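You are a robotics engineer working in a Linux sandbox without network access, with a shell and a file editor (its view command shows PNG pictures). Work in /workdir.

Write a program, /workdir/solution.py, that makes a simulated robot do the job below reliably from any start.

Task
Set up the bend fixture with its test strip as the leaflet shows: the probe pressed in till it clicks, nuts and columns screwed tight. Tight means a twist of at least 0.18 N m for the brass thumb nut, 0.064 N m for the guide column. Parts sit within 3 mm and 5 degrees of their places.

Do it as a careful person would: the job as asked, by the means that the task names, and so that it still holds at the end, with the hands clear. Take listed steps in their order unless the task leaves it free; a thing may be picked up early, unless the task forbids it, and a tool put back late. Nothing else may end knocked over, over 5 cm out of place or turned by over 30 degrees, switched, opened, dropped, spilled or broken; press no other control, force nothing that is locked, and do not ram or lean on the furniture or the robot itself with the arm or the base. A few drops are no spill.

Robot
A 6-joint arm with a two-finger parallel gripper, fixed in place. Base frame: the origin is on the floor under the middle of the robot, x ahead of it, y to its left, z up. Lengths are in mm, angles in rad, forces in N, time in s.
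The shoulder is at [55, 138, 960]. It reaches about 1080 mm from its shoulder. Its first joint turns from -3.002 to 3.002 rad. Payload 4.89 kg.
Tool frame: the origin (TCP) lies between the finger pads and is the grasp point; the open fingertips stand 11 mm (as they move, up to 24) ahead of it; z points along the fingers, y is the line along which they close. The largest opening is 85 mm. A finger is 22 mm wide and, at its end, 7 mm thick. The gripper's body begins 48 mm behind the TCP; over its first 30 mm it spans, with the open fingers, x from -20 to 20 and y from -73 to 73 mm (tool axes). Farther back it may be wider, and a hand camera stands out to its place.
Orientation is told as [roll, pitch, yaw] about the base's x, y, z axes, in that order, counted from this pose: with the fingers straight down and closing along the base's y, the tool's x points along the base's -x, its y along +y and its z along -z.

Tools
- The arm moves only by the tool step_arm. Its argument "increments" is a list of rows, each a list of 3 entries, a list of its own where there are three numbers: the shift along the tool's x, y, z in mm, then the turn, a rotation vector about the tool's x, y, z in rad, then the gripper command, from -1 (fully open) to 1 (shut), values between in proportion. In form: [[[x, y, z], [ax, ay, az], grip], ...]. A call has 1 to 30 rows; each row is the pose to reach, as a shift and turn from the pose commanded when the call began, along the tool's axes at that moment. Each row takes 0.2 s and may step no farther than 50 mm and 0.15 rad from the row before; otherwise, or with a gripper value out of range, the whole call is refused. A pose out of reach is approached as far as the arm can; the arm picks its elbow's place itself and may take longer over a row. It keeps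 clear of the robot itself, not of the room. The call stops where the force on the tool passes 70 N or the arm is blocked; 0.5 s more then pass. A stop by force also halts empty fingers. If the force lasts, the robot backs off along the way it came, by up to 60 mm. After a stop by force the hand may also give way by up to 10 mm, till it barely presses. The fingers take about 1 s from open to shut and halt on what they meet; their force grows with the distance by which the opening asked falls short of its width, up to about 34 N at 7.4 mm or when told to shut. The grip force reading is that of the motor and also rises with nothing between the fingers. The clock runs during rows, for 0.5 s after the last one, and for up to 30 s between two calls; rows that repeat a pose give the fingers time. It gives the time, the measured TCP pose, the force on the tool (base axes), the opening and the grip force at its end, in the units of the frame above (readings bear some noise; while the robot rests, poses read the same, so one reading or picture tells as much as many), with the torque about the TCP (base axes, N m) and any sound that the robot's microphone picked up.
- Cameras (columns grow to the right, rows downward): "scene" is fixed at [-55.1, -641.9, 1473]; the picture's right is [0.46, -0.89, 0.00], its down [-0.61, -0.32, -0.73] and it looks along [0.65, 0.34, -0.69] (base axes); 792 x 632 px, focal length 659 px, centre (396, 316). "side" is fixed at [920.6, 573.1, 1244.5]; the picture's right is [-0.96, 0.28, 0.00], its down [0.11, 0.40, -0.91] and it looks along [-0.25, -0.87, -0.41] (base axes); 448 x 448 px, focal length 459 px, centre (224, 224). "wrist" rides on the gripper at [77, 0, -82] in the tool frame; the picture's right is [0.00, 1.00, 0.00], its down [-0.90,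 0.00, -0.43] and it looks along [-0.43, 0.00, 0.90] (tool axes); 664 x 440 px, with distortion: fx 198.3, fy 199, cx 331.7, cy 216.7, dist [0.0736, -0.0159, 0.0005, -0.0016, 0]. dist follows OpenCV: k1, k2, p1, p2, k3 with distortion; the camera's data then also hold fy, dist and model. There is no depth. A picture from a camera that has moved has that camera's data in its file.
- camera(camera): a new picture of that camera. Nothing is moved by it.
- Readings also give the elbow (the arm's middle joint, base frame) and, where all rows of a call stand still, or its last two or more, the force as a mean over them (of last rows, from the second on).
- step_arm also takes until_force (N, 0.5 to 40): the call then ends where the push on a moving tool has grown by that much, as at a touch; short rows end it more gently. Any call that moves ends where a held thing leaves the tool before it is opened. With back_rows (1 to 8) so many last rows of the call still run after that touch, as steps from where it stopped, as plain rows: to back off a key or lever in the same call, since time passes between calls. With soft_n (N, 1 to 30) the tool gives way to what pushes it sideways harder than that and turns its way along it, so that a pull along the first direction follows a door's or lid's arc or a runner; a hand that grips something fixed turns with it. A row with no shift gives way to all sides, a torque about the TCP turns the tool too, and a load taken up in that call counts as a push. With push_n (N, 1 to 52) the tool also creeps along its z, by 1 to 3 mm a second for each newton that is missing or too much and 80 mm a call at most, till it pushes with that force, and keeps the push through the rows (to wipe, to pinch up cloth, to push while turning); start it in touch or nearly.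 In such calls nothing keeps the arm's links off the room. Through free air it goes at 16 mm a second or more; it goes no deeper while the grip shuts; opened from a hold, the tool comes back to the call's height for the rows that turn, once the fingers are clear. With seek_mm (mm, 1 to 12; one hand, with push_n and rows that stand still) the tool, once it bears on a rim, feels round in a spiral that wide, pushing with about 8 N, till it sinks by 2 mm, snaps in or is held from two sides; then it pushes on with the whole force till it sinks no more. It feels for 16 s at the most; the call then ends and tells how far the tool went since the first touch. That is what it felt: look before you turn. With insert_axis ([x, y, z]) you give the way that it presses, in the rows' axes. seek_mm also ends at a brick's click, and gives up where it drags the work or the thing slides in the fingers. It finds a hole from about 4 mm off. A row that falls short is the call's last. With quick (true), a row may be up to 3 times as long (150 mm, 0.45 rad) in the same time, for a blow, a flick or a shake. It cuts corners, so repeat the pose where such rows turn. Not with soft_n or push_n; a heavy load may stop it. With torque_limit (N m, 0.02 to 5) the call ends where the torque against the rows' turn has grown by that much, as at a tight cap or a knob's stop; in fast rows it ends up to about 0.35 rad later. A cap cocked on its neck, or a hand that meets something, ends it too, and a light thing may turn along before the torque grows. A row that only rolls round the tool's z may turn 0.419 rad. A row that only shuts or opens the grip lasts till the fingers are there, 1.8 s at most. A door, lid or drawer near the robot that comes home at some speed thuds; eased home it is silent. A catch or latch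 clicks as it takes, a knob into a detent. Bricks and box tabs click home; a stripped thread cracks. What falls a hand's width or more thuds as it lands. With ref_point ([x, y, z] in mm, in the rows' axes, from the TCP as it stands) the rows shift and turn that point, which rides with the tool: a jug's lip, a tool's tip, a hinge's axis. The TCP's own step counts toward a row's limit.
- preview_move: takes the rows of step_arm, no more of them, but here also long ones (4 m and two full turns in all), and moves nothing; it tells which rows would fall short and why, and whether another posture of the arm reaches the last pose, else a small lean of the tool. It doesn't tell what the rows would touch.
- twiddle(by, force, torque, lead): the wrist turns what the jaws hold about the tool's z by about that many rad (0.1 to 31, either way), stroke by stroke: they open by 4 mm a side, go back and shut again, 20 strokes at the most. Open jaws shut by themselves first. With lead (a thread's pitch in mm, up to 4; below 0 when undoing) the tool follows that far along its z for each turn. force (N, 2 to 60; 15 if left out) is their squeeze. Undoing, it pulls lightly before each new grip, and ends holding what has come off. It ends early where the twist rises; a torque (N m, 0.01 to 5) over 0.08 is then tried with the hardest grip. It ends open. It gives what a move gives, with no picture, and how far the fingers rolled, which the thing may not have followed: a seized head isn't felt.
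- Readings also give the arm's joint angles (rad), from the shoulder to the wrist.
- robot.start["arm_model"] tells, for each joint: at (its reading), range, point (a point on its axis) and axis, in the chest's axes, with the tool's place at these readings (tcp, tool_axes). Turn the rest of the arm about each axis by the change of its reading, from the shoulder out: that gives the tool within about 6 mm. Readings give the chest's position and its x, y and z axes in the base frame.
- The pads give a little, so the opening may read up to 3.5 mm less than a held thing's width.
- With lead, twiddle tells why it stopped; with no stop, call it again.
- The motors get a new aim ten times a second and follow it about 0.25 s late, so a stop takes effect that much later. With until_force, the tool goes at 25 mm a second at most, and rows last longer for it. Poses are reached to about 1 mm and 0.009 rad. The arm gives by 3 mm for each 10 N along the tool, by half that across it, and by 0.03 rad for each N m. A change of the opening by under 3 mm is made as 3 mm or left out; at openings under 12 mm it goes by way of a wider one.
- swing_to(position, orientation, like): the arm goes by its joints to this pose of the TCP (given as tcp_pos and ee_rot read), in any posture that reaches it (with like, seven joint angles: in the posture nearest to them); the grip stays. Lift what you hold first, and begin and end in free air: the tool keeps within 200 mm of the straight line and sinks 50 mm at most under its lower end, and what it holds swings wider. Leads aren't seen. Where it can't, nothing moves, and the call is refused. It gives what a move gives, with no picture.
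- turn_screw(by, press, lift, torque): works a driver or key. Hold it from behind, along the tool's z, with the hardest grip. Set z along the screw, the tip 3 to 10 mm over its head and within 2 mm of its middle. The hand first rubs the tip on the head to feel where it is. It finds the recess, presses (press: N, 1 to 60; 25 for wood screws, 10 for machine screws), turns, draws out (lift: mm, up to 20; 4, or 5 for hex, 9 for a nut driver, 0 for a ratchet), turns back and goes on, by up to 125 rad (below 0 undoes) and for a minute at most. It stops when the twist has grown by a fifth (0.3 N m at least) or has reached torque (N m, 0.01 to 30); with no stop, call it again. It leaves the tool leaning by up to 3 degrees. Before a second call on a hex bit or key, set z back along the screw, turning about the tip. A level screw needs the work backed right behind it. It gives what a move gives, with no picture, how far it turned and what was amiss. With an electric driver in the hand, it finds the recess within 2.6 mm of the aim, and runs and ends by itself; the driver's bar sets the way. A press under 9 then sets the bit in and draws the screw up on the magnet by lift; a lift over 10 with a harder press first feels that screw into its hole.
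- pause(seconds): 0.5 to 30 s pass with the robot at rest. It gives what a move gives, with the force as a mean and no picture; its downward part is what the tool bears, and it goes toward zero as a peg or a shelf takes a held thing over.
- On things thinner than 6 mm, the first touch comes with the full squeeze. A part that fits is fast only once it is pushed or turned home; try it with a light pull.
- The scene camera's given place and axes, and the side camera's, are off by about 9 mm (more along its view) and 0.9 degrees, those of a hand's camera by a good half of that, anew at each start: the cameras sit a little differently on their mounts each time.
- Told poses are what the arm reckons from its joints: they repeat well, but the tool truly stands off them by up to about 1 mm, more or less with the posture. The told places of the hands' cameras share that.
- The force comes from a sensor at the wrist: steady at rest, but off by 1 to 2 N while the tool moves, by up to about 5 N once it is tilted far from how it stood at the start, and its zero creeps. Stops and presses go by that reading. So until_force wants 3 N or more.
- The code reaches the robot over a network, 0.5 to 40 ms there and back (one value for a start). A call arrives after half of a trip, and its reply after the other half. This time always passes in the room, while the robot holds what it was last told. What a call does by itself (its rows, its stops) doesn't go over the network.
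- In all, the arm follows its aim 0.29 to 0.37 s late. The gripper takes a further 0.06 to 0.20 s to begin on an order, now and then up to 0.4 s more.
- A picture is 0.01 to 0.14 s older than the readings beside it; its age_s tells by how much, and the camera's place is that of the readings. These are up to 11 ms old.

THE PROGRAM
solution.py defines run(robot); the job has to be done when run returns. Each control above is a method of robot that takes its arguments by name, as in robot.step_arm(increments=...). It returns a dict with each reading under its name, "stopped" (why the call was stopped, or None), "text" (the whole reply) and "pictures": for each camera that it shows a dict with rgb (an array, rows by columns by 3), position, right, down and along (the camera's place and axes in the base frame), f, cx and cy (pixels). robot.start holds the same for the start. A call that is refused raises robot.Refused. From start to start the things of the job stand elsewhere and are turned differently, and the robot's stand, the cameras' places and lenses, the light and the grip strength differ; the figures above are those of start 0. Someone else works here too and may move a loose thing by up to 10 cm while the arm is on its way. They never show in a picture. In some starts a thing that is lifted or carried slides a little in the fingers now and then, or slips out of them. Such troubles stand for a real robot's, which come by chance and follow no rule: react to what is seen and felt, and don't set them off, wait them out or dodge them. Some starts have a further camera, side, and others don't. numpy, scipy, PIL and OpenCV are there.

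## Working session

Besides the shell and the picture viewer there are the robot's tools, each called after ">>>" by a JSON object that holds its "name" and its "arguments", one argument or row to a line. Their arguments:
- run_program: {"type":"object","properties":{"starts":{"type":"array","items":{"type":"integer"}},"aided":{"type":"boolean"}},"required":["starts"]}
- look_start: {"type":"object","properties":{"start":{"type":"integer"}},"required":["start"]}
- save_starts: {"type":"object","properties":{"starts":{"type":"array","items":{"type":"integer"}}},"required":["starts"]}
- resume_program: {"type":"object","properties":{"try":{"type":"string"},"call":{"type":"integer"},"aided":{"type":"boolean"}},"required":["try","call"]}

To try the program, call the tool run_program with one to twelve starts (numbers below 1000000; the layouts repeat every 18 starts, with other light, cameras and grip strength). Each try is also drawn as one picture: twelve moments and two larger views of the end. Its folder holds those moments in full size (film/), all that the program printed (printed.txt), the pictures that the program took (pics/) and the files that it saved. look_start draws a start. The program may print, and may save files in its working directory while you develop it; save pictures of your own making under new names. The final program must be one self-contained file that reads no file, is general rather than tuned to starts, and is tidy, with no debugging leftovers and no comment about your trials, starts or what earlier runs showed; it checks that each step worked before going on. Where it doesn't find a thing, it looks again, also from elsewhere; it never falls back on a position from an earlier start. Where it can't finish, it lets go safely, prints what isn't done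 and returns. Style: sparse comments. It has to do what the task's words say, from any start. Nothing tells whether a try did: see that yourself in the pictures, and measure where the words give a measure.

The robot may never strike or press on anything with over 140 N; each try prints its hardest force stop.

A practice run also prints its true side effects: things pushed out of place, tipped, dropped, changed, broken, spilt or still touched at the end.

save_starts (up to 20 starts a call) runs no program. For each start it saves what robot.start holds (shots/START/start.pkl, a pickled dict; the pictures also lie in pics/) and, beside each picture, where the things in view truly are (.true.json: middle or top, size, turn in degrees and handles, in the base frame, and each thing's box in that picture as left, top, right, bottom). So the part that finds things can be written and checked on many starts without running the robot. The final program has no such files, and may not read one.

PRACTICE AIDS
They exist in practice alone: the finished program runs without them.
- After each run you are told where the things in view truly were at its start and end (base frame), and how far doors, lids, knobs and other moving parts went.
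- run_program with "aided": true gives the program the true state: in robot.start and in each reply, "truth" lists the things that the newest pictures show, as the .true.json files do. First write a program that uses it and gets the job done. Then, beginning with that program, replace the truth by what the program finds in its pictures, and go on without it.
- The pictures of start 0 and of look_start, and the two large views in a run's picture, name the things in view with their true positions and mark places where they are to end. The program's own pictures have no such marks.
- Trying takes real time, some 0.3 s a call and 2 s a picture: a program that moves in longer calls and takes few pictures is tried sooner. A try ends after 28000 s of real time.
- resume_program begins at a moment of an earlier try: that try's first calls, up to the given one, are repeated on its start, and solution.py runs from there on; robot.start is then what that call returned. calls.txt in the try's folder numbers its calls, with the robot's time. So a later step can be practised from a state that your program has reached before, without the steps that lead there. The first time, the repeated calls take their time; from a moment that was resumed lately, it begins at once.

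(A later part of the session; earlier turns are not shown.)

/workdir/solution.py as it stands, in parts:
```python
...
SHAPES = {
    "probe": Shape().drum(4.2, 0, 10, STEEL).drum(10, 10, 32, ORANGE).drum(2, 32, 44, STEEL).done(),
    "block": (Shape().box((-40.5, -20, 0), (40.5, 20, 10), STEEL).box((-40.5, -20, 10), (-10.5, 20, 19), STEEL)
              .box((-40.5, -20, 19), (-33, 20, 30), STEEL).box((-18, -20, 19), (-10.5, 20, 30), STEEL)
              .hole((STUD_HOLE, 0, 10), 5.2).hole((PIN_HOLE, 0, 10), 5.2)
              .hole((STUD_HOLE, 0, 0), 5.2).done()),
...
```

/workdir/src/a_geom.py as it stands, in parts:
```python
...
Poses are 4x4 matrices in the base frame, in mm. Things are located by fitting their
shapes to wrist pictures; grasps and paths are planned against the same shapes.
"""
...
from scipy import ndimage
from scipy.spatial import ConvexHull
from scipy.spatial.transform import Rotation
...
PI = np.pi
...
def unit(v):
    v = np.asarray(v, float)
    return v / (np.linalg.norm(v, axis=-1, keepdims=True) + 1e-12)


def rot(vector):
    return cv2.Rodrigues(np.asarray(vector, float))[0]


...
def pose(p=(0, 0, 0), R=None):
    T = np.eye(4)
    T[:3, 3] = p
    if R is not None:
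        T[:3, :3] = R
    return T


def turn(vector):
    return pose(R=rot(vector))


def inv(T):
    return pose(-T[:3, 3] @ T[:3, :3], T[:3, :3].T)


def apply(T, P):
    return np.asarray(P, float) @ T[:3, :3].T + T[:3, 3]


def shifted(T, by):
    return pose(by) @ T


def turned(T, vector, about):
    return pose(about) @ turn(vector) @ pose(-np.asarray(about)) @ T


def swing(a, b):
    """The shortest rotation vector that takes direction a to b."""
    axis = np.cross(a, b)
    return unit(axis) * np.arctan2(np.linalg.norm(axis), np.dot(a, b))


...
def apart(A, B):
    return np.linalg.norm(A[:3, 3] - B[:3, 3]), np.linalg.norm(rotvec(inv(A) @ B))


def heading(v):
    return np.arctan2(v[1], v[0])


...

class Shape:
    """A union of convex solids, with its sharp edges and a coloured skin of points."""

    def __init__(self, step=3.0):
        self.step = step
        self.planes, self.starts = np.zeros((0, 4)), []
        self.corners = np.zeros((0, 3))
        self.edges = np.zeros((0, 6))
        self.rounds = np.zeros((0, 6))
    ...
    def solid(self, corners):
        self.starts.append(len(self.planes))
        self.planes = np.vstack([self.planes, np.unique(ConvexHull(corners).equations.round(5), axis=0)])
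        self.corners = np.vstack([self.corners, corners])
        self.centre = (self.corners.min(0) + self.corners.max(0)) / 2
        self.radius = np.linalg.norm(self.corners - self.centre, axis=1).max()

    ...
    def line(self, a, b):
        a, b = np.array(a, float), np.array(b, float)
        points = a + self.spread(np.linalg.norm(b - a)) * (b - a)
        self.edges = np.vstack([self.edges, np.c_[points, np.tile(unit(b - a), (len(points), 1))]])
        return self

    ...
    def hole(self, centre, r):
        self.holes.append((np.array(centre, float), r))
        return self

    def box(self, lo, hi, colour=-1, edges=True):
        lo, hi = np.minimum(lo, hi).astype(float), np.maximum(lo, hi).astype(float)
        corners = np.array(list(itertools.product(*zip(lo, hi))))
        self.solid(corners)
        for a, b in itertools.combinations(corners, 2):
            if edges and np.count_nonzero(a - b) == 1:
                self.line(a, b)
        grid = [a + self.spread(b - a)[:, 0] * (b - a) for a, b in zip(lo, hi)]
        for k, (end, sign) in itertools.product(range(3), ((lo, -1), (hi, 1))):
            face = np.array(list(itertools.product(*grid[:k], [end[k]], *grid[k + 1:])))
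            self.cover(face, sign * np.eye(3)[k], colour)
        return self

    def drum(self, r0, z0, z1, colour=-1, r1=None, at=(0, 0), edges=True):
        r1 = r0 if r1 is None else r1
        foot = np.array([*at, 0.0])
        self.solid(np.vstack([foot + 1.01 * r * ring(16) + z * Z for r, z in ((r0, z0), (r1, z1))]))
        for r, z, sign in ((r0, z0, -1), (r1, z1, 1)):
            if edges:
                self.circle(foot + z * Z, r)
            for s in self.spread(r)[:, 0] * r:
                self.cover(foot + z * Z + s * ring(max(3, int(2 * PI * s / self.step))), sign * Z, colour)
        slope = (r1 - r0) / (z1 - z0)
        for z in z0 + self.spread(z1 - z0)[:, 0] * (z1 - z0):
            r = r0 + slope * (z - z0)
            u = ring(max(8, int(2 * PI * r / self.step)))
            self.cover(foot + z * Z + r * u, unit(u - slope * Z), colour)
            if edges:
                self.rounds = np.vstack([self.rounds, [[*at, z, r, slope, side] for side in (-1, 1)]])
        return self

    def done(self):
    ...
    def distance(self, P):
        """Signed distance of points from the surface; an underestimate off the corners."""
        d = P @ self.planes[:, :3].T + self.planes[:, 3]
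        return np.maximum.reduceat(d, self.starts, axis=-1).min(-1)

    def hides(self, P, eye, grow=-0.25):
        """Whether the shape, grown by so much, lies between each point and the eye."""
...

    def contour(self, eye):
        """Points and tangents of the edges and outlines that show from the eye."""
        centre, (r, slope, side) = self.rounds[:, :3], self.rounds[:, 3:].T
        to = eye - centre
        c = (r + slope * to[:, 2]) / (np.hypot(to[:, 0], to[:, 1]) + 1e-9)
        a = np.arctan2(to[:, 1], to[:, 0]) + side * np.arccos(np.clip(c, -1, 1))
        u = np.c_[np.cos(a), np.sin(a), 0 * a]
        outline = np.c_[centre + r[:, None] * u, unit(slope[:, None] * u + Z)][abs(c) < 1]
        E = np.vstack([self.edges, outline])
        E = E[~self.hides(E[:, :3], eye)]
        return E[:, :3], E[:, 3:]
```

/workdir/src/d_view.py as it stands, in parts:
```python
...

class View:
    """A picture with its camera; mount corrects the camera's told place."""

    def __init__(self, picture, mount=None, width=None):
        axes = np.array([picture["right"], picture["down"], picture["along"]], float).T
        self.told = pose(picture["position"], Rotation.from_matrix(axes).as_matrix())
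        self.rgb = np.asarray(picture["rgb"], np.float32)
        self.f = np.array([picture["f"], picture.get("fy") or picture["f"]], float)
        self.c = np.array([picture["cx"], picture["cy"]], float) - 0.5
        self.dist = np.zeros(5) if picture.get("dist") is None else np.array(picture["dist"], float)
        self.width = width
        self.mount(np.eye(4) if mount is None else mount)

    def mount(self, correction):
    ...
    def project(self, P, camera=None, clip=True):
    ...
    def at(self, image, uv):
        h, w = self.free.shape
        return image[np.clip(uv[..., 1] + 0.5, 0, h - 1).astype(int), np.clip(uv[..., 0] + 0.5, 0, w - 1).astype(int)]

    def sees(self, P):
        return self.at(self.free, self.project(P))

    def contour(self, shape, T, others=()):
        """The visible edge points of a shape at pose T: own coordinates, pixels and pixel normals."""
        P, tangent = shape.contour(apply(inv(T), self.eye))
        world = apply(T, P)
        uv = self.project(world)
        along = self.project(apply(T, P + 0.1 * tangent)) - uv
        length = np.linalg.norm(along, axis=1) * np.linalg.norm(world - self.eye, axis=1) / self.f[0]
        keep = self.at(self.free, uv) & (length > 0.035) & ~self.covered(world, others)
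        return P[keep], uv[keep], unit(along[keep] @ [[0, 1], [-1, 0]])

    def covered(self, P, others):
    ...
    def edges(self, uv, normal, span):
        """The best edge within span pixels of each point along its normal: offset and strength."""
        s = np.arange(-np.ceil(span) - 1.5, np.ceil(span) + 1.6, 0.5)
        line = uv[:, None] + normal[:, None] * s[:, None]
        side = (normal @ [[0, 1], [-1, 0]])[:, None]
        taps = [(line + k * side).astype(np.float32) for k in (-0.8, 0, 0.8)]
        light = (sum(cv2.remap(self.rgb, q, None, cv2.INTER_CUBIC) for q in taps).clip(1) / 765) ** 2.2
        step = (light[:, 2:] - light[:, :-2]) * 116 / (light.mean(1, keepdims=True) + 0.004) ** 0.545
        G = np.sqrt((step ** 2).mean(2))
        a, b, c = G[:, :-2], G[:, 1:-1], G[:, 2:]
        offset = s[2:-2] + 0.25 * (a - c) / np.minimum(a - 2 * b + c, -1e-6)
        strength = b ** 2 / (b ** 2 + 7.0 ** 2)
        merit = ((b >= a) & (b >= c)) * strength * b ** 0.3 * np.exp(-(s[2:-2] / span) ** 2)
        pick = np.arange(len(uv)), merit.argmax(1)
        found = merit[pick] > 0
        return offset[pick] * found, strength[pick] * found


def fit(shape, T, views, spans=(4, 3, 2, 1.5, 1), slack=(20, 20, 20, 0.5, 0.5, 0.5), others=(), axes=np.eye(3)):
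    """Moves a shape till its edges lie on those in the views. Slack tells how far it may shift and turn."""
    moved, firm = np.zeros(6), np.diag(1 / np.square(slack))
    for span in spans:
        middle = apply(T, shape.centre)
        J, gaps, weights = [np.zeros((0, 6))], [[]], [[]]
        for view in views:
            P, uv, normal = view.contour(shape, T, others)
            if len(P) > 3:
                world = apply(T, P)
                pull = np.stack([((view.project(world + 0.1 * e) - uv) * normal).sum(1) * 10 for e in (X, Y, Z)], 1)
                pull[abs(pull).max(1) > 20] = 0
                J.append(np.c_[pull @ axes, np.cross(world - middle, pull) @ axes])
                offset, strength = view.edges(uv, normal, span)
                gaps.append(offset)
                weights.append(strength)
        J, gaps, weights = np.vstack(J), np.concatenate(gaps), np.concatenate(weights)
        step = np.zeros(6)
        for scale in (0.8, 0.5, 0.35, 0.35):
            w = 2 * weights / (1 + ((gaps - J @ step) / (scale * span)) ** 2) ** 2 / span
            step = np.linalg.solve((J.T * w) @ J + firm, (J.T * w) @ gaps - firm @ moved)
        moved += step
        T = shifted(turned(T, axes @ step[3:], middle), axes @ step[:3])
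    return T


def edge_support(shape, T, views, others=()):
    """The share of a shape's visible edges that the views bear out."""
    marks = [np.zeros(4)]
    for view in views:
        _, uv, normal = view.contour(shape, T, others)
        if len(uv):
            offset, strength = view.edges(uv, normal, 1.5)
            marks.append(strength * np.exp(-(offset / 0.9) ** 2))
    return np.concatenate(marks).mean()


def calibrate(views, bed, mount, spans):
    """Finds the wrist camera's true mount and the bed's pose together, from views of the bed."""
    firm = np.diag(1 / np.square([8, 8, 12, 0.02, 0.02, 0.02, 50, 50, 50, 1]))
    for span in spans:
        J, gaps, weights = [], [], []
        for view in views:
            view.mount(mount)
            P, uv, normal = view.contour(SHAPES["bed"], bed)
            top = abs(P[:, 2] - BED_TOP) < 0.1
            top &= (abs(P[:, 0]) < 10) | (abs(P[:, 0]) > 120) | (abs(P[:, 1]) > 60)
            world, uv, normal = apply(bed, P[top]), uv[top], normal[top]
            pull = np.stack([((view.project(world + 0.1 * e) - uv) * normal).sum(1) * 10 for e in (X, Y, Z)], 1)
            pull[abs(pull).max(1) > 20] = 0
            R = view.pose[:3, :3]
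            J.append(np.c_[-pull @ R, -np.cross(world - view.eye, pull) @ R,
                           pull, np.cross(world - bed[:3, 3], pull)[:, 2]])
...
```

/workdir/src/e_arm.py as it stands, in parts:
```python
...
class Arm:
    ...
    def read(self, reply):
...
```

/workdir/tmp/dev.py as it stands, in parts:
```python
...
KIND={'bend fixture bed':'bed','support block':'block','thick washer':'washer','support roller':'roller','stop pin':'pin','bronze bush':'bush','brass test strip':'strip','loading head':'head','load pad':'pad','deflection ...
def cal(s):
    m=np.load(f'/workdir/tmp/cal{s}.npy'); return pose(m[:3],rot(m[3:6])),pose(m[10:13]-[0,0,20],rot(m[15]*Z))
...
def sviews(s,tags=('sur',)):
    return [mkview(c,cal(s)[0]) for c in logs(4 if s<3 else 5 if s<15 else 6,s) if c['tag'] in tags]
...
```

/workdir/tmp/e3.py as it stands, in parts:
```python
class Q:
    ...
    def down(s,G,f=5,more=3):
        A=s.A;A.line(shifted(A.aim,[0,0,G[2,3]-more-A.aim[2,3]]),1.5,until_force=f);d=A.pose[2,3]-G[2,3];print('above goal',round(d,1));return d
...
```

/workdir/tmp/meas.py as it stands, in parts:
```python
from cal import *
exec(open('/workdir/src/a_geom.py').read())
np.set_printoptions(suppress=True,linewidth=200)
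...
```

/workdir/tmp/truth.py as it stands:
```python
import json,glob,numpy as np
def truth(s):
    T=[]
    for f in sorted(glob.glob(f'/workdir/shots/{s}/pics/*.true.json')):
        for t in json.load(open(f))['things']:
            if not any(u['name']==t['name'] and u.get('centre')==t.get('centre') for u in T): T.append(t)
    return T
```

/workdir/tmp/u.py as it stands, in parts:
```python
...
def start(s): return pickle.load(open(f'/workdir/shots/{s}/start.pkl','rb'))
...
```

View /workdir/tmp/a.png

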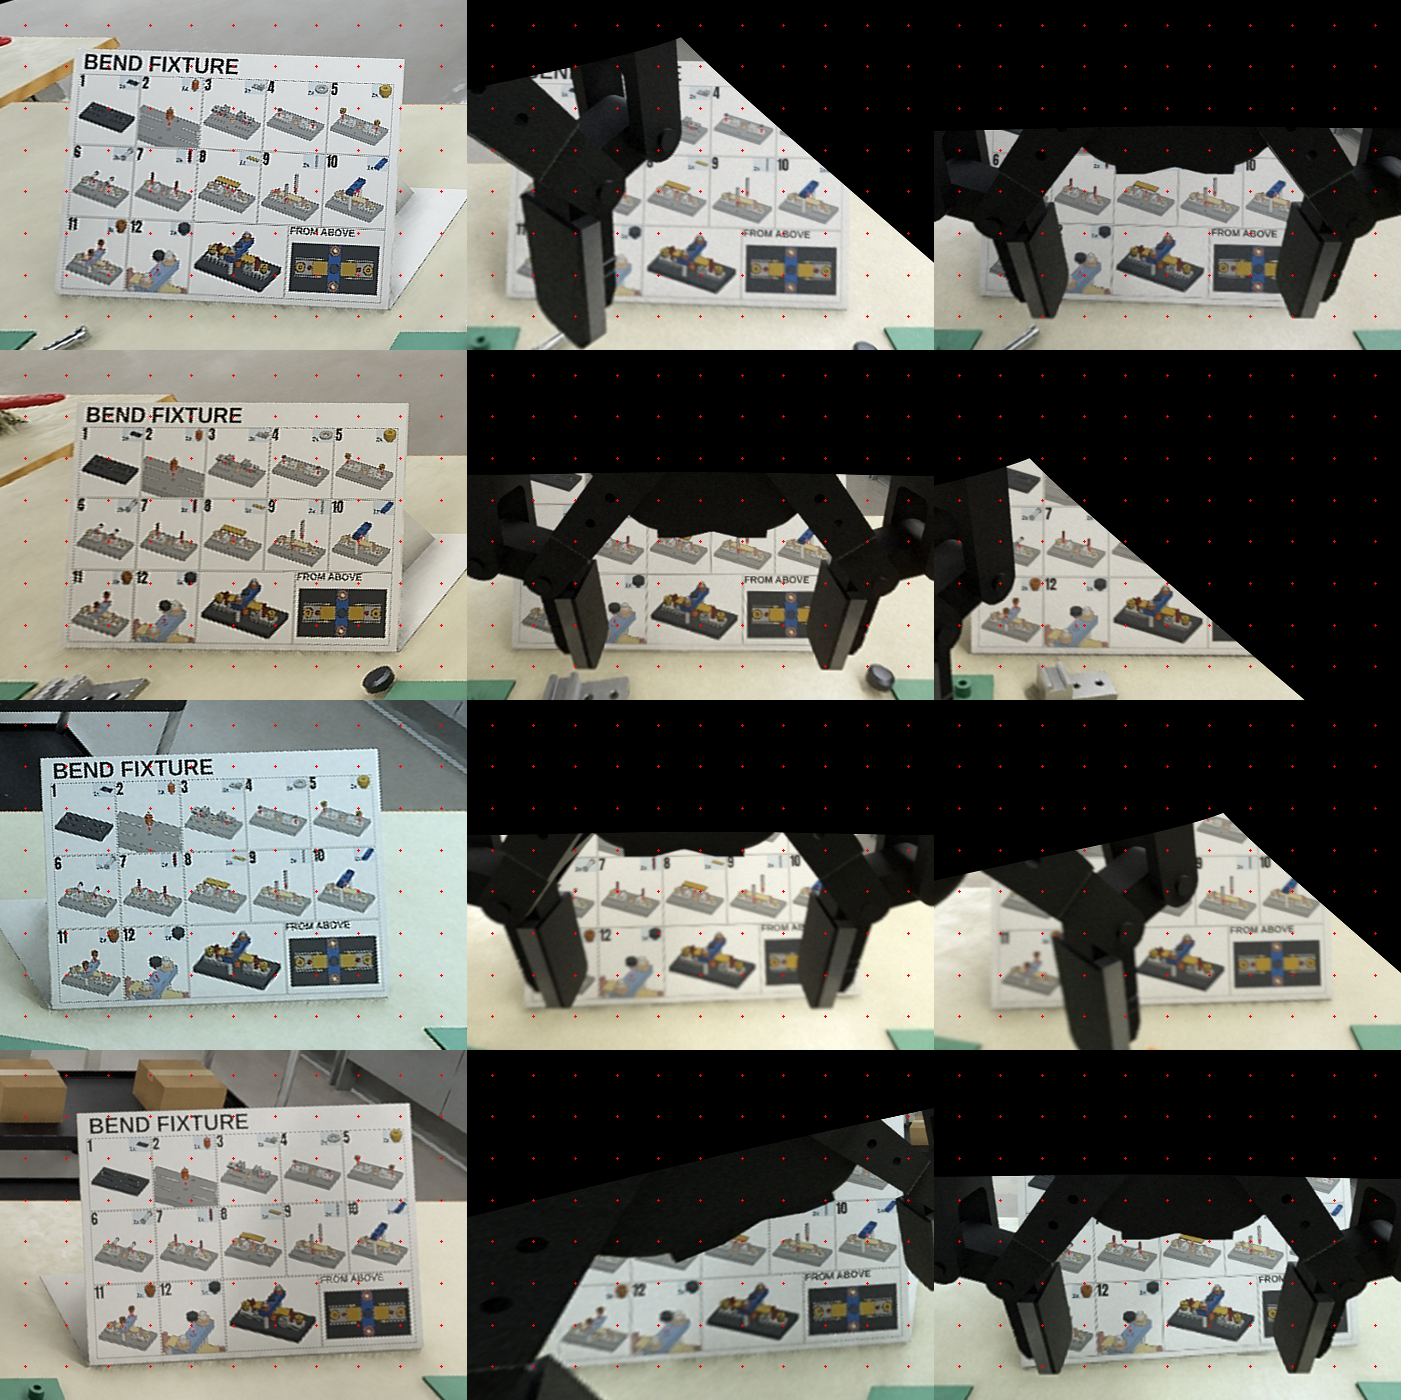

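```bash
cd /workdir && python3 - <<'E'
s=open('src/a_geom.py').read()
s=s.replace('''    def box(self, lo, hi, colour=-1, edges=True):
        lo, hi = np.minimum(lo, hi).astype(float), np.maximum(lo, hi).astype(float)
        corners = np.array(list(itertools.product(*zip(lo, hi))))
        self.solid(corners)
        for a, b in itertools.combinations(corners, 2):
            if edges and np.count_nonzero(a - b) == 1:
                self.line(a, b)
''','''    def box(self, lo, hi, colour=-1, edges=True, taper=0.0):
        lo, hi = np.minimum(lo, hi).astype(float), np.maximum(lo, hi).astype(float)
        corners = np.array(list(itertools.product(*zip(lo, hi))))
        corners[1::2, 0] += taper * np.array([1, 1, -1, -1])
        self.solid(corners)
        for i, j in itertools.combinations(range(8), 2):
            if edges and i ^ j in (1, 2, 4):
                self.line(corners[i], corners[j])
''')
s=s.replace('''    def drum(self, r0, z0, z1, colour=-1, r1=None, at=(0, 0), edges=True):
''','''    def drum(self, r0, z0, z1, colour=-1, r1=None, at=(0, 0), edges=True, shows=1.0):
        """A cylinder or cone. A polished one mirrors the table at its sides and shows only part of its width."""
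''')
s=s.replace('[[*at, z, r, slope, side]','[[*at, z, shows * r, slope, side]')
s=s.replace('''    def contour(self, eye):
        """Points and''','''    def top(self, P, up):
        """How far along up from each point the shape ends; zero where it is missed."""
        slope = self.planes[:, :3] @ up
        slope[abs(slope) < 1e-6] = 1e-6
        t = -(P @ self.planes[:, :3].T + self.planes[:, 3]) / slope
        enter = np.maximum.reduceat(np.where(slope < 0, t, -np.inf), self.starts, axis=-1)
        leave = np.minimum.reduceat(np.where(slope > 0, t, np.inf), self.starts, axis=-1)
        return np.where(leave > enter, leave, 0).max(-1)

    def contour(self, eye):
        """Points and''')
s=s.replace('''def apply(T, P):
    return np.asarray(P, float) @ T[:3, :3].T + T[:3, 3]
''','''def apply(T, P):
    return np.asarray(P, float) @ T[:3, :3].T + T[:3, 3]


def apply_each(poses, P):
    return P @ poses[:, :3, :3].transpose(0, 2, 1) + poses[:, None, :3, 3]
''')
s=s.replace('''def heading(v):
    return np.arctan2(v[1], v[0])
''','''def heading(v):
    return np.arctan2(v[..., 1], v[..., 0])
''')
s=s.replace('''class Shape:''','''def spins(n):
    return np.array([turn(2 * PI * i / n * Z) for i in range(n)])


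def grid(lo, hi, step):
    x, y = np.meshgrid(np.arange(lo[0], hi[0], step), np.arange(lo[1], hi[1], step))
    return np.stack([x, y, 0 * x], -1).astype(float)


class Shape:''')
open('src/a_geom.py','w').write(s)
E
cat > src/b_shapes.py <<'E'

# ---------------------------------------------------------------- the things of the job

TABLE, GREEN, BLUE, RED, ORANGE, BLACK, STEEL, BRASS, BRONZE = range(9)

# Hue in degrees, saturation and lightness, all relative to the colour of the table top.
COLOURS = [(TABLE, (0, 360), (0, 0.07), (0.5, 9)), (TABLE, (40, 130), (0, 0.22), (0.35, 1.05)),
           (GREEN, (165, 220), (0.18, 9), (0.15, 9)), (BLUE, (225, 256), (0.42, 9), (0.15, 9)),
           (RED, (10, 41), (0.4, 9), (0.15, 9)), (ORANGE, (42, 63), (0.4, 9), (0.15, 9)),
           (BLACK, (0, 160), (0, 0.25), (0, 0.45)), (BLACK, (222, 290), (0.05, 0.45), (0, 0.7)),
           (STEEL, (226, 285), (0.08, 0.36), (0.35, 9)), (BRASS, (67, 115), (0.24, 9), (0.2, 9)),
           (BRONZE, (45, 72), (0.24, 9), (0.15, 9)), (BRASS, (67, 130), (0.08, 9), (1.1, 9)),
           (BRONZE, (40, 90), (0.08, 9), (1.1, 9))]

BED_TOP, BOARD_TOP, STUD_X, COLUMN_Y = 20.0, 6.0, 97.5, 49.0
STUD_HOLE, GROOVE = 26.5, -25.3
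HOLDERS = {"washer": (-65, -66, 14), "pin": (-65, -6, 10.5), "bush": (-7, -6, 7),
           "column": (62, 12, 9.3), "strip": (16, 78, 13.8)}


def bed_shape():
    bed = Shape(5).box((-125, -66, 0), (125, 66, BED_TOP), BLACK)
    for i in (-1, 1):
        bed.drum(4, BED_TOP, 46, at=(i * STUD_X, 0))
        for j in (-1, 1):
            bed.box((i * 32, j * 22.3, BED_TOP), (i * 112, j * 26.3, BED_TOP + 5))
    for y in (-COLUMN_Y, 0, COLUMN_Y):
        bed.hole((0, y, BED_TOP), 5.2)
    return bed.done()


def block_shape():
    block = Shape().box((-10.3, -20, 0), (40.5, 20, 10), STEEL).box((-40, -20, 0), (-10.3, 20, 23), STEEL)
    for x in (-40, -18.6):
        block.box((x, -20, 23), (x + 8.3, 20, 27.5)).box((x, -20, 27.5), (x + 8.3, 20, 30), STEEL, taper=2.1)
    for x, z in itertools.product((0, STUD_HOLE), (0, 10)):
        block.hole((x, 0, z), 5.2)
    return block.done()


def holders_shape(side):
    """What stands on a kit board; side is the way along x that leads away from the bed."""
    holders = Shape(8).box((side * 45, -81, BOARD_TOP), (side * 71, -55, 22))
    holders.drum(10, BOARD_TOP, 20, at=(33, 113) if side > 0 else (62, 136))
    for name, r, top in (("washer", 6, 13.5), ("pin", 8, 20), ("bush", 15, 20), ("column", 8, 19)):
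        x, y, _ = HOLDERS[name]
        holders.drum(r, BOARD_TOP, top, at=(side * x, y))
    return holders.done()


def leaflet_shape():
    leaflet = Shape(10).box((-210, 0, -4), (210, 297, 0))
    picture = [(83, 18, 0), (194, 18, 0), (194, 86, 0), (83, 86, 0)]
    leaflet.done()
    for i in range(4):
        leaflet.line(picture[i - 1], picture[i])
    return leaflet


BED, LEAFLET = bed_shape(), leaflet_shape()
BOARD = Shape(8).box((-94, -164, 0), (94, 164, BOARD_TOP), GREEN).done()


class Kind:
    """A kind of part.

    ups: its axes that can point up when it lies about; the first `stable` may be used to set it down.
    same: the turns that leave it looking the same.
    grips: closing axis, width, the patch that the pads may bear on (two corners) and an extra cost.
    """

    def __init__(self, name, shape, colour, ups, stable, same, grips):
        self.name, self.shape, self.colour, self.grips = name, shape.done(), colour, grips
        self.ups, self.stable, self.same = np.array(ups), stable, same
        self.round = len(same) > 4

    def rests(self, up, count):
        """Its poses on the plane z = 0 with this axis up, turned about its middle."""
        T = turn(PI * X if up[2] < 0 else swing(up, Z)) @ pose(-self.shape.centre)
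        T = shifted(T, -apply(T, self.shape.corners)[:, 2].min() * Z)
        return spins(1 if self.round and up[2] else count) @ T


ROUND = spins(24)
FLIP = turn(PI * X)
KINDS = {kind.name: kind for kind in (
    Kind("head", Shape(4).box((-18, -66, 12.6), (18, 66, 30), BLUE).box((-17, -20, 0), (17, 20, 12.6), edges=False)
         .hole((0, 0, 30), 6.5).hole((0, -COLUMN_Y, 30), 13).hole((0, COLUMN_Y, 30), 13)
         .hole((0, -COLUMN_Y, 12.6), 13).hole((0, COLUMN_Y, 12.6), 13),
         BLUE, [Z, Y, X, -Z], 2, spins(2),
         [(X, 36, (0, y - 12, 15), (0, y + 12, 30), abs(y) / 20) for y in (0, -16, 16, -32, 32)]
         + [(Z, 17.4, (-12, 30, 21.3), (12, 44, 21.3), 2)]),
    Kind("strip", Shape(4).box((-62, -19, 0), (62, 19, 4.7), BRASS), BRASS, [Z], 1,
         np.vstack([spins(2), spins(2) @ turned(np.eye(4), PI * X, 2.35 * Z)]),
         [(Y, 38, (x - 12, 0, 0), (x + 12, 0, 4.7), abs(x) / 20) for x in (0, -20, 20, -40, 40)]),
    Kind("pin", Shape().drum(4, 0, 9.5).drum(6, 9.5, 55, RED), RED, [X, Z, -Z], 1, ROUND,
         [(Y, 12, (0, 0, 38), (0, 0, 55), 0), (Y, 12, (0, 0, 15), (0, 0, 35), 1)]),
    Kind("probe", Shape(2.5).drum(4.2, 0, 10, STEEL).drum(10, 10, 32, ORANGE).drum(2, 32, 44, STEEL),
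         ORANGE, [X, Z], 1, ROUND, [(Y, 19.7, (0, 0, 11), (0, 0, 31), 0)]),
    Kind("bush", Shape().drum(10.2, 0, 5, BRONZE, r1=11.7).drum(11.7, 5, 14, BRONZE).drum(15, 14, 26, BRONZE)
         .hole((0, 0, 26), 8.5).hole((0, 0, 0), 8.5),
         BRONZE, [Z, X, -Z], 2, ROUND, [(Y, 30, (0, 0, 15), (0, 0, 26), 0)]),
    Kind("nut", Shape().drum(8.7, 0, 9, BRASS).drum(13.4, 9, 21, BRASS).hole((0, 0, 21), 4.3).hole((0, 0, 0), 4.3),
         BRASS, [Z, X, -Z], 2, ROUND, [(Y, 26.8, (0, 0, 9), (0, 0, 21), 0)]),
    Kind("pad", Shape().drum(5, 0, 10, BLACK).drum(13, 10, 22, BLACK).drum(13, 22, 25, BLACK, r1=9),
         BLACK, [Z, X, -Z], 2, ROUND, [(Y, 25.8, (0, 0, 10), (0, 0, 22), 0)]),
    Kind("block", block_shape(), STEEL, [Z, X, Y, -Y, -Z], 4, spins(1),
         [(Y, 40, (-33, 0, 8), (-11, 0, 26), 0), (Y, 40, (-38, 0, 17), (-12, 0, 29), 1),
          (Y, 40, (-12, 0, 0), (12, 0, 10), 1.5), (X, 29.7, (-25.1, -12, 12), (-25.1, 12, 27), 0.7)]),
    Kind("column", Shape().drum(4, 0, 10).drum(7.9, 10, 104, STEEL).drum(7.9, 104, 107, STEEL, r1=6),
         STEEL, [X, Z, -Z], 1, ROUND, [(Y, 15.7, (0, 0, 84), (0, 0, 104), 0), (Y, 15.7, (0, 0, 50), (0, 0, 70), 1)]),
    Kind("roller", Shape().drum(9, -27, -22, STEEL, shows=0.85).drum(6, -22, 22, STEEL, shows=0.85)
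         .drum(9, 22, 27, STEEL, shows=0.85), STEEL, [X, Z], 1, np.vstack([ROUND, ROUND @ FLIP]),
         [(Z, 54, (-5, -5, 0), (5, 5, 0), 0), (Y, 12, (0, 0, -8), (0, 0, 8), 1)]),
    Kind("washer", Shape(2.5).drum(9.8, 0, 2.6, STEEL).hole((0, 0, 2.6), 4.5).hole((0, 0, 0), 4.5), STEEL, [Z], 1,
         np.vstack([ROUND, ROUND @ turned(np.eye(4), PI * X, 1.3 * Z)]), [(Y, 19.2, (0, 0, 0), (0, 0, 2.6), 0)]),
)}

E
sed -i 's/SHAPES\["bed"\]/BED/' src/d_view.py
cat > src/f_world.py <<'E'

# ---------------------------------------------------------------- the bench

LEVEL = (20, 20, 20, 1e-5, 1e-5, 0.5)
FLAT = (20, 20, 1e-3, 1e-5, 1e-5, 0.5)


class Thing:
    def __init__(self, shape, T, kind=None):
        self.shape, self.pose, self.kind = shape, T, kind
        self.placed = False

    @property
    def middle(self):
        return apply(self.pose, self.shape.centre)


class Relief:
    """The heights of things above the table, one cell a millimetre."""
    LO, HI = np.array([-750, -400]), np.array([750, 500])

    def __init__(self, frame, things, under=None):
        self.local = inv(frame)
        heights = np.zeros((self.HI - self.LO)[::-1], np.float32) if under is None else under.maps[0].copy()
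        for thing in things:
            T = self.local @ thing.pose
            corners = apply(T, thing.shape.corners)[:, :2]
            lo, hi = np.clip([corners.min(0) - 1, corners.max(0) + 2], self.LO, self.HI).astype(int)
            (i, j), (k, m) = lo - self.LO, hi - self.LO
            if k > i and m > j:
                top = thing.shape.top(apply(inv(T), grid(lo, hi, 1)), T[2, :3])
                heights[j:m, i:k] = np.maximum(heights[j:m, i:k], top)
        self.maps = {0: heights}

    def room(self, P, margin=0):
        """The height of points above everything within the margin around them."""
        if margin not in self.maps:
            form = cv2.MORPH_ELLIPSE if margin < 8 else cv2.MORPH_RECT
            self.maps[margin] = cv2.dilate(self.maps[0], cv2.getStructuringElement(form, (2 * margin + 1,) * 2))
        Q = apply(self.local, P)
        cell = np.clip(Q[..., :2] - self.LO + 0.5, 0, self.HI - self.LO - 1).astype(int)
        return Q[..., 2] - self.maps[margin][cell[..., 1], cell[..., 0]]


def stamp(layer, shape, colour, T, step):
    """How much better a top view matches inside than around the shape, for every shift of pose T."""
    P = apply(T, shape.skin[:, :3])
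    top = (shape.skin[:, 3:6] @ T[2, :3] > 0.6) & (shape.skin[:, 6] == colour)
    top = P[top & ~shape.hides(shape.skin[:, :3], 1e4 * T[2, :3])]
    n = int(shape.radius / step) + 4
    cells = grid((-n, -n), (n + 1, n + 1), 1)[..., :2] * step
    gap, nearest = cKDTree(top[:, :2]).query(cells)
    beside = cKDTree(P[:, :2]).query(cells)[0]
    inside, around = gap < 0.72 * shape.step, (beside > shape.step) & (beside < shape.step + 2.2 * step)
    kernel = inside / max(inside.sum(), 1) - 0.8 * around / around.sum()
    levels = np.round(top[nearest, 2] / 5) * 5
    return sum(cv2.filter2D(layer(level), -1, kernel * (levels == level)) for level in np.unique(levels[kernel != 0]))


def peaks(layer, shape, colour, poses, cells, count):
    """The best matches as (score, pose), with up to three turns for each place."""
    step = cells[0, 1, 0] - cells[0, 0, 0]
    scores = np.array([stamp(layer, shape, colour, T, step) for T in poses])
    size = (len(poses) // 8 * 2 + 1, *(int(0.5 * shape.radius / step) * 2 + 1,) * 2)
    best = np.argwhere((scores == ndimage.maximum_filter(scores, size, mode="wrap")) & (scores > 0.08))
    found = []
    for k, i, j in sorted(best, key=lambda index: -scores[tuple(index)]):
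        if sum(np.linalg.norm(apply(T, shape.centre)[:2] - cells[i, j, :2]) < shape.radius for _, T in found) < 3:
            found.append((scores[k, i, j], shifted(poses[k], cells[i, j])))
        if len(found) == count:
            break
    return found


def find_bed(view, middle, size, heights):
    """The bed's likeliest pose in one picture, as a dark slab at one of these heights, and its support."""
    light = view.rgb.mean(2)
    cells = grid(middle[:2] - size, middle[:2] + size, 6)
    guesses = []
    for height in heights:
        uv = view.project(cells + (height + BED_TOP) * Z)
        top, seen = view.at(light, uv), view.at(view.free, uv)
        dark = np.clip(2.5 - 3.3 * top / (ndimage.maximum_filter(ndimage.median_filter(top, 5), 31) + 1), 0, 1)
        dark = np.where(seen, dark, 0.4)
        guesses += peaks(lambda _: dark, BED, BLACK, spins(36)[:18], cells + height * Z, 3)
    guesses.sort(key=lambda guess: -guess[0])
    fits = [fit(BED, T, [view], (10, 8, 6, 4, 3, 2, 1.5), (60, 60, 60, 1e-5, 1e-5, 0.5)) for _, T in guesses[:6]]
    return max([(edge_support(BED, T, [view]), T) for T in fits] + [(0, None)], key=lambda found: found[0])


class Bench:
    """What is known of the table. Its frame lies under the bed, with y leading away from the robot."""

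    def __init__(self, frame):
        self.frame = frame
        self.bed = Thing(BED, frame)
        self.leaflet = Thing(LEAFLET, frame @ pose((0, 178, 8), rot(1.06 * X)))
        self.fixed, self.parts = [self.bed, self.leaflet], []
        self.ground = Relief(frame, self.fixed)
        self.outline = None

    def relief(self, without=()):
        return Relief(self.frame, [part for part in self.parts if part not in without], self.ground)

    def others(self, *without):
        return [(thing.shape, thing.pose) for thing in self.fixed + self.parts
                if thing not in without and thing.shape is not BOARD]

    def inland(self, cells):
        """How far places in the bench's frame lie from the table's edge."""
        return -(cells[..., :2] @ self.outline[:, :2].T + self.outline[:, 2]).max(-1)

    def layers(self, views, cells):
        """A function that tells how well the views agree on a colour at a height over the cells."""
        @functools.cache
        def samples(level):
            P = apply(self.frame, cells + level * Z)
            pixels = [view.project(P) for view in views]
            weights = [view.at(view.free, uv) * (300 ** 2 / ((P - view.eye) ** 2).sum(-1)) ** 2
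                       for view, uv in zip(views, pixels)]
            colours = [view.at(view.colours(self.frame), uv) for view, uv in zip(views, pixels)]
            return np.array(colours), (weights / (sum(weights) + 0.05)).astype(np.float32)

        @functools.cache
        def layer(colour, level):
            colours, weights = samples(level)
            return ((colours >> colour & 1) * weights).sum(0)
        return layer

    def chart(self, views):
        """Finds the table's outline, the leaflet, the kit boards and the parts in their holders."""
        cells = grid(Relief.LO, Relief.HI, 5)
        layer = self.layers(views, cells)
        patches, _ = ndimage.label(ndimage.binary_opening(layer(TABLE, 0) + layer(GREEN, 0) > 0.6, iterations=2))
        table = patches == np.bincount(patches[(patches > 0) & (np.hypot(*cells.T[:2]).T < 250)]).argmax()
        self.outline = ConvexHull(cv2.boxPoints(cv2.minAreaRect(cells[table][:, :2].astype(np.float32)))).equations

        near = closest(views, self.leaflet.pose[:3, 3], 8, seen=False)
        tries = [fit(LEAFLET, shifted(self.leaflet.pose, self.frame[:3, :3] @ (x, y, 0)), near, (8, 6, 4, 3, 2), FLAT)
                 for x in range(-45, 46, 15) for y in (-15, 0, 15)]
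        self.leaflet.pose = max(tries, key=lambda T: edge_support(LEAFLET, T, near))

        holders = []
        for side in (-1, 1):
            green = layer(GREEN, 5) * (side * cells[..., 0] > 0)
            for _, T in peaks(lambda _: green, BOARD, GREEN, spins(48)[np.arange(-12, 12)], cells, 1):
                T = self.frame @ T
                T = fit(BOARD, T, closest(views, T[:3, 3], 6), (8, 6, 4, 3, 2, 1.5), FLAT)
                self.fixed += [Thing(BOARD, T), Thing(holders_shape(side), T)]
                holders += [(KINDS[name], T @ pose((side * x, y, z))) for name, (x, y, z) in HOLDERS.items()]
        self.ground = Relief(self.frame, self.fixed)
        for kind, T in holders:
            near = closest(views, T[:3, 3], 4)
            found = fit(kind.shape, T, near, (3, 2, 1.5, 1), FLAT, self.others())
            if self.score(kind, found, near, self.others()) > SURE and apart(T, found)[0] < 5:
                self.parts.append(Thing(kind.shape, found, kind))

    def score(self, kind, T, views, others):
        """How well the views bear out a part at this pose, from 0 to 1."""
        colour = colour_support(kind.shape, T, views, self.frame, others)
        return edge_support(kind.shape, T, views, others) * min(1.0, 0.2 + 1.2 * colour)

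    def refine(self, kind, T, views, others, relief):
        """Fits a part, as lying flat unless the views speak against it. Gives score and pose."""
        shape = kind.shape
        free = fit(shape, T, views, others=others)
        up = max(np.vstack([kind.ups @ S[:3, :3] for S in kind.same]), key=lambda u: u @ free[2, :3])
        if kind.round and abs(up[2]) < 0.5:
            up = unit(free[2, :3] * (1, 1, 0))
        flat = turned(free, swing(free[:3, :3] @ up, Z), apply(free, shape.centre))
        flat = shifted(flat, -np.percentile(underside(shape, flat, relief), 10) * Z)
        flat = fit(shape, flat, views, (3, 2, 1.5, 1), FLAT, others)
        sunk = -np.percentile(relief.room(apply(free, shape.skin[:, :3])), 1)
        doubt = 0.06 + 0.03 * max(0, abs(sunk) - 1.5)
        return max((self.score(kind, flat, views, others), flat),
                   (self.score(kind, free, views, others) - doubt, free), key=lambda found: found[0])

    def search(self, names, views, around=None, size=170):
        """Looks for loose parts, on the whole table or around a point; adds and gives those found."""
        middle = None if around is None else apply(inv(self.frame), around)[:2]
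        cells = grid((-660, -260), (660, 360), 3) if around is None else grid(middle - size, middle + size, 2.5)
        known = self.relief([part for part in self.parts if not part.placed])
        cells[..., 2] = ndimage.median_filter(-known.room(apply(self.frame, cells)), 9)
        layer, found = self.layers(views, cells), []
        for kind in (kind for name, kind in KINDS.items() for _ in range(names.count(name))):
            relief, others = self.relief(), self.others()
            P = apply(self.frame, cells)
            vacant = (relief.room(P) > known.room(P) - 1) & (cells[..., 2] < 95) & (self.inland(cells) > 0)
            vacant &= LEAFLET.distance(apply(inv(self.leaflet.pose), P)) > 3
            guesses = []
            for up in kind.ups:
                guesses += peaks(lambda level: layer(kind.colour, level) * vacant,
                                 kind.shape, kind.colour, kind.rests(up, 24), cells, 12)
            guesses.sort(key=lambda guess: -guess[0])
            best, pose_found = SURE, None
            for match, T in guesses[:24]:
                if pose_found is not None and match < 0.55 * guesses[0][0]:
                    break
                T = self.frame @ T
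                score, T = self.refine(kind, T, closest(views, apply(T, kind.shape.centre), 4), others, known)
                if score > best and not self.taken(kind.shape, T):
                    best, pose_found = score, T
            if pose_found is not None:
                found.append(Thing(kind.shape, pose_found, kind))
                self.parts.append(found[-1])
        return found

    def taken(self, shape, T):
        P = apply(T, shape.skin[:, :3] - 1.2 * shape.skin[:, 3:6])
        return any(np.mean(part.shape.distance(apply(inv(part.pose), P)) < 0) > 0.12 for part in self.parts)


def underside(shape, T, relief):
    """The room beneath the lowest points of a shape."""
    P = apply(T, shape.skin[:, :3])
    low = P[P[:, 2] < P[:, 2].min() + 1]
    low[:, 2] = apply(T, shape.corners)[:, 2].min()
    return relief.room(low)

E
python3 - <<'E'
s=open('/workdir/src/a_geom.py').read()
s=s.replace('import ConvexHull','import ConvexHull, cKDTree'); open('/workdir/src/a_geom.py','w').write(s)
s=open('/workdir/src/d_view.py').read()
s=s.replace('''class View:''','''SURE = 0.27


class View:''')
s=s.replace('''        self.width = width
        self.mount(''','''        self.width, self.classes = width, None
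        self.mount(''')
s=s.replace('''    def contour(self, shape, T, others=()):''','''    def colours(self, table):
        """A bit for each colour that a pixel may have; the table top sets white."""
        if self.classes is None:
            rgb = cv2.GaussianBlur(self.rgb, (0, 0), 0.7) + 3
            P = apply(table, grid((-560, -200), (560, 160), 10)).reshape(-1, 3)
            P = P[self.sees(P)]
            P = P[np.argsort(np.linalg.norm(P - self.eye, axis=1))[:1800]]
            samples = self.at(rgb, self.project(P)) if len(P) > 50 else rgb[self.free][::50]
            order = np.argsort(samples[:, 0])
            rgb /= np.median(samples[order[int(0.5 * len(order)):int(0.9 * len(order))]], 0)
            r, g, b = (rgb / rgb.mean(2, keepdims=True)).transpose(2, 0, 1)
            u, v = r - g, (r + g) / 2 - b
            measures = np.degrees(np.arctan2(v, u)) % 360, np.hypot(u, v), rgb.max(2)
            self.classes = np.zeros(r.shape, np.uint16)
            for colour, *ranges in COLOURS:
                fits = np.all([(lo <= m) & (m <= hi) for m, (lo, hi) in zip(measures, ranges)], 0)
                self.classes[fits] |= 1 << colour
        return self.classes

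    def contour(self, shape, T, others=()):''')
s=s.replace('''def fit(shape''','''def closest(views, point, count, seen=True):
    views = [view for view in views if not seen or view.sees(point)]
    return sorted(views, key=lambda view: np.linalg.norm(view.eye - point))[:count]


def fit(shape''')
s=s.replace('''def calibrate(''','''def colour_support(shape, T, views, table, others=()):
    """The share of a shape's visible skin that has its colour. Metal counts only where it mirrors the ceiling."""
    marks = [np.full(2, 0.5)]
    skin = shape.skin[shape.skin[:, 6] >= 0]
    for view in views:
        eye = apply(inv(T), view.eye)
        ray = unit(eye - skin[:, :3])
        facing = (ray * skin[:, 3:6]).sum(1)
        mirrored = (2 * facing[:, None] * skin[:, 3:6] - ray) @ T[2, :3]
        shown = skin[(facing > 0.35) & ((skin[:, 6] < BLACK) | (mirrored > 0.2))]
        shown = shown[~shape.hides(shown[:, :3], eye)]
        P = apply(T, shown[:, :3])
        keep = view.sees(P) & ~view.covered(P, others)
        marks.append(view.at(view.colours(table), view.project(P[keep])) >> shown[keep, 6].astype(int) & 1)
    return np.concatenate(marks).mean()


def calibrate(''')
open('/workdir/src/d_view.py','w').write(s)
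s=open('/workdir/tmp/dev.py').read()
s=s.replace("def cal(s):","SHAPES={k:v.shape for k,v in KINDS.items()};SHAPES['bed']=BED\ndef cal(s):")
open('/workdir/tmp/dev.py','w').write(s)
E
cat > tmp/t4.py <<'E'
from dev import *
for s in range(18):
    m,bed=cal(s); t=time.time()
    sc,T=find_bed(View(start(s)['pictures']['scene']),np.array([600,-100]),650,range(680,830,35))
    if T[:3,1]@T[:3,3]<0: T=T@turn(PI*Z)
    o=f'{s} {sc:.2f} {(T-bed)[:3,3]} {np.degrees(apart(T,bed)[1]):.1f} {time.time()-t:.1f}s'
    V=sviews(s,('first','cal'));V[0].mount(np.eye(4))
    sc,T=find_bed(V[0],T[:3,3],250,T[2,3]+np.array([-25,0,25]))
    if T[:3,1]@T[:3,3]<0: T=T@turn(PI*Z)
    o+=f' | {sc:.2f} {(T-bed)[:3,3]}'
    m2,b2=calibrate([V[i] for i in (0,1,2,3,5,6,8,9)],T,np.eye(4),(16,12,9,6,4,3,2,1.5,1,1))
    o+=f' | {(b2-bed)[:3,3]} {(m2-m)[:3,3]} {edge_support(BED,b2,V[1:4]):.2f}'
    V=sviews(s,('first','cal','sur'));B=Bench(bed);near=closest(V,B.leaflet.pose[:3,3],8,False)
    if s in(0,6,9,10,12,17):
        tries=[fit(LEAFLET,shifted(B.leaflet.pose,bed[:3,:3]@(x,y,0)),near,(8,6,4,3,2,2),(20,20,20,.1,1e-5,.1),axes=bed[:3,:3]) for x in range(-30,31,15) for y in (-15,0,15)]
        L=max(tries,key=lambda T:edge_support(LEAFLET,T,near));l=inv(bed)@L;o+=f' L {l[:3,3]} {np.arcsin(l[2,1]):.3f} {edge_support(LEAFLET,L,near):.2f}'
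    print(o)
E
cd tmp && python3 t4.py
```

```text
0 0.69 [11.53  5.23 -2.65] 0.3 1.1s | 0.79 [-3.43  1.77  5.18] | [-0.05  0.   -0.23] [ 0.11 -0.02  0.22] 0.72 L [ 22.23 183.84   7.61] 1.024 0.49Traceback (most recent call last):
  File "/workdir/tmp/t4.py", line 11, in <module>
    m2,b2=calibrate([V[i] for i in (0,1,2,3,5,6,8,9)],T,np.eye(4),(16,12,9,6,4,3,2,1.5,1,1))
          ~~~~~~~~~^^^^^^^^^^^^^^^^^^^^^^^^^^^^^^^^^^^^^^^^^^^^^^^^^^^^^^^^^^^^^^^^^^^^^^^^^
  File "/workdir/src/d_view.py", line 184, in calibrate
    offset, strength = view.edges(uv, normal, span)
                       ~~~~~~~~~~^^^^^^^^^^^^^^^^^^
  File "/workdir/src/d_view.py", line 97, in edges
    light = (sum(cv2.remap(self.rgb, q, None, cv2.INTER_CUBIC) for q in taps).clip(1) / 765) ** 2.2
             ~~~^^^^^^^^^^^^^^^^^^^^^^^^^^^^^^^^^^^^^^^^^^^^^^^^^^^^^^^^^^^^^
  File "/workdir/src/d_view.py", line 97, in <genexpr>
    light = (sum(cv2.remap(self.rgb, q, None, cv2.INTER_CUBIC) for q in taps).clip(1) / 765) ** 2.2
                 ~~~~~~~~~^^^^^^^^^^^^^^^^^^^^^^^^^^^^^^^^^^^^
cv2.error: OpenCV(4.12.0) /io/opencv/modules/imgproc/src/imgwarp.cpp:1703: error: (-215:Assertion failed) !_map1.empty() in function 'remap'
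```

```bash
cd /workdir && python3 - <<'E'
s=open('/workdir/src/d_view.py').read()
s=s.replace('''        s = np.arange(-np.ceil(span)''','''        if not len(uv):
            return np.zeros(0), np.zeros(0)
        s = np.arange(-np.ceil(span)''')
s=s.replace('''        if len(uv):
            offset, strength = view.edges(uv, normal, 1.5)
            marks.append(strength * np.exp(-(offset / 0.9) ** 2))
''','''        offset, strength = view.edges(uv, normal, 1.5)
        marks.append(strength * np.exp(-(offset / 0.9) ** 2))
''')
open('/workdir/src/d_view.py','w').write(s)
E
cd tmp && python3 t4.py
```

```text
0 0.69 [11.53  5.23 -2.65] 0.3 1.1s | 0.79 [-3.43  1.77  5.18] | [-0.05  0.   -0.23] [ 0.11 -0.02  0.22] 0.72 L [ 22.23 183.84   7.61] 1.024 0.49
1 0.19 [-618.68  129.42  -18.9 ] 45.5 1.2s | 0.00 [-868.68 -120.58  -43.9 ] | [-868.68 -120.58  -43.9 ] [ 0.55 -2.7   4.62] 0.00
2 0.20 [-105.16  333.74   15.22] 0.8 1.1s | 0.21 [ 91.8  272.64  29.55] | [ 94.91 300.61  28.2 ] [20.16 -7.47 16.13] 0.11
3 0.80 [14.55 -2.98 -4.72] 0.7 1.1s | 0.73 [ 6.06 -1.52 -0.83] | [-0.03  0.01  0.12] [-0.17  0.05 -0.09] 0.66
4 0.13 [-53.66 374.48  66.06] 1.1 1.2s | 0.13 [156.49 204.95  39.03] | [162.42 196.72  40.68] [ 5.36 -7.48  2.81] 0.14
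5 0.14 [-107.85  379.03  121.45] 0.6 1.2s | 0.17 [155.13 140.4   78.33] | [135.35 147.95  34.8 ] [-10.5  -25.45  47.8 ] 0.04
6 0.70 [-10.95   9.79  10.41] 0.5 1.1s | 0.75 [ 1.34 -2.1  -2.08] | [-0.02 -0.03  0.06] [0.35 0.14 0.06] 0.72 L [-30.96 185.96   7.93] 1.068 0.48
7 0.77 [-2.51 -3.67  8.34] 0.2 1.1s | 0.75 [ 1.23 -0.28  1.92] | [ 0.02 -0.03  0.11] [ 0.29 -0.03 -0.1 ] 0.64
8 0.61 [ 13.14   8.96 -12.85] 0.6 1.2s | 0.74 [-6.9  -1.48 -0.34] | [0.02 0.04 0.33] [ 0.23  0.32 -0.23] 0.61
9 0.16 [-173.23  218.22  -17.61] 0.9 1.2s | 0.22 [50.03 44.71  0.98] | [ 48.19  47.54 -19.1 ] [ 2.42 -7.89 17.97] 0.28 L [ 35.3  184.77   5.05] 1.049 0.46
10 0.75 [ 1.65  2.36 -6.21] 0.2 1.2s | 0.76 [  5.66  -8.68 -10.05] | [-0.04  0.01  0.06] [-0.03  0.19  0.05] 0.74 L [-29.37 194.81   5.43] 1.037 0.67
11 0.20 [-18.61 379.95 -22.15] 0.1 1.2s | 0.20 [187.43 239.16 -28.81] | [168.49 233.58 -20.52] [ 0.08 -0.29  0.42] 0.30
12 0.16 [-191.46  185.75  -60.65] 1.1 1.2s | 0.17 [ 15.98  18.13 -20.45] | [11.16 11.24 10.15] [-15.2    3.79  -6.95] 0.22 L [ 14.74 181.62  11.94] 1.063 0.38
13 0.21 [ 453.57 -342.7    34.87] 3.2 1.4s | 0.46 [ 267.09 -219.91   66.33] | [ 274.57 -227.75   97.59] [ 0.59  1.32 -6.85] 0.00
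14 0.81 [  6.99   7.47 -16.63] 0.5 1.3s | 0.75 [-3.93  8.91  8.79] | [ 0.02 -0.03  0.11] [ 0.37  0.05 -0.04] 0.66
15 0.20 [-144.64  246.21  -22.94] 0.1 1.4s | 0.41 [15.9  21.32  1.42] | [16.85 16.72  1.8 ] [ 0.03  0.75 -1.56] 0.40
16 0.19 [ 599.56 -258.7   -24.45] 0.1 1.2s | 0.34 [ 465.89 -349.26  -46.95] | [ 477.86 -375.83  -71.94] [-0.48  3.74  7.47] 0.00
17 0.71 [  5.21  -4.85 -16.68] 0.7 1.2s | 0.75 [-3.58  1.51  8.96] | [-0.06 -0.    0.11] [-0.16  0.03 -0.14] 0.66 L [ -7.04 193.08   4.96] 1.072 0.67
```

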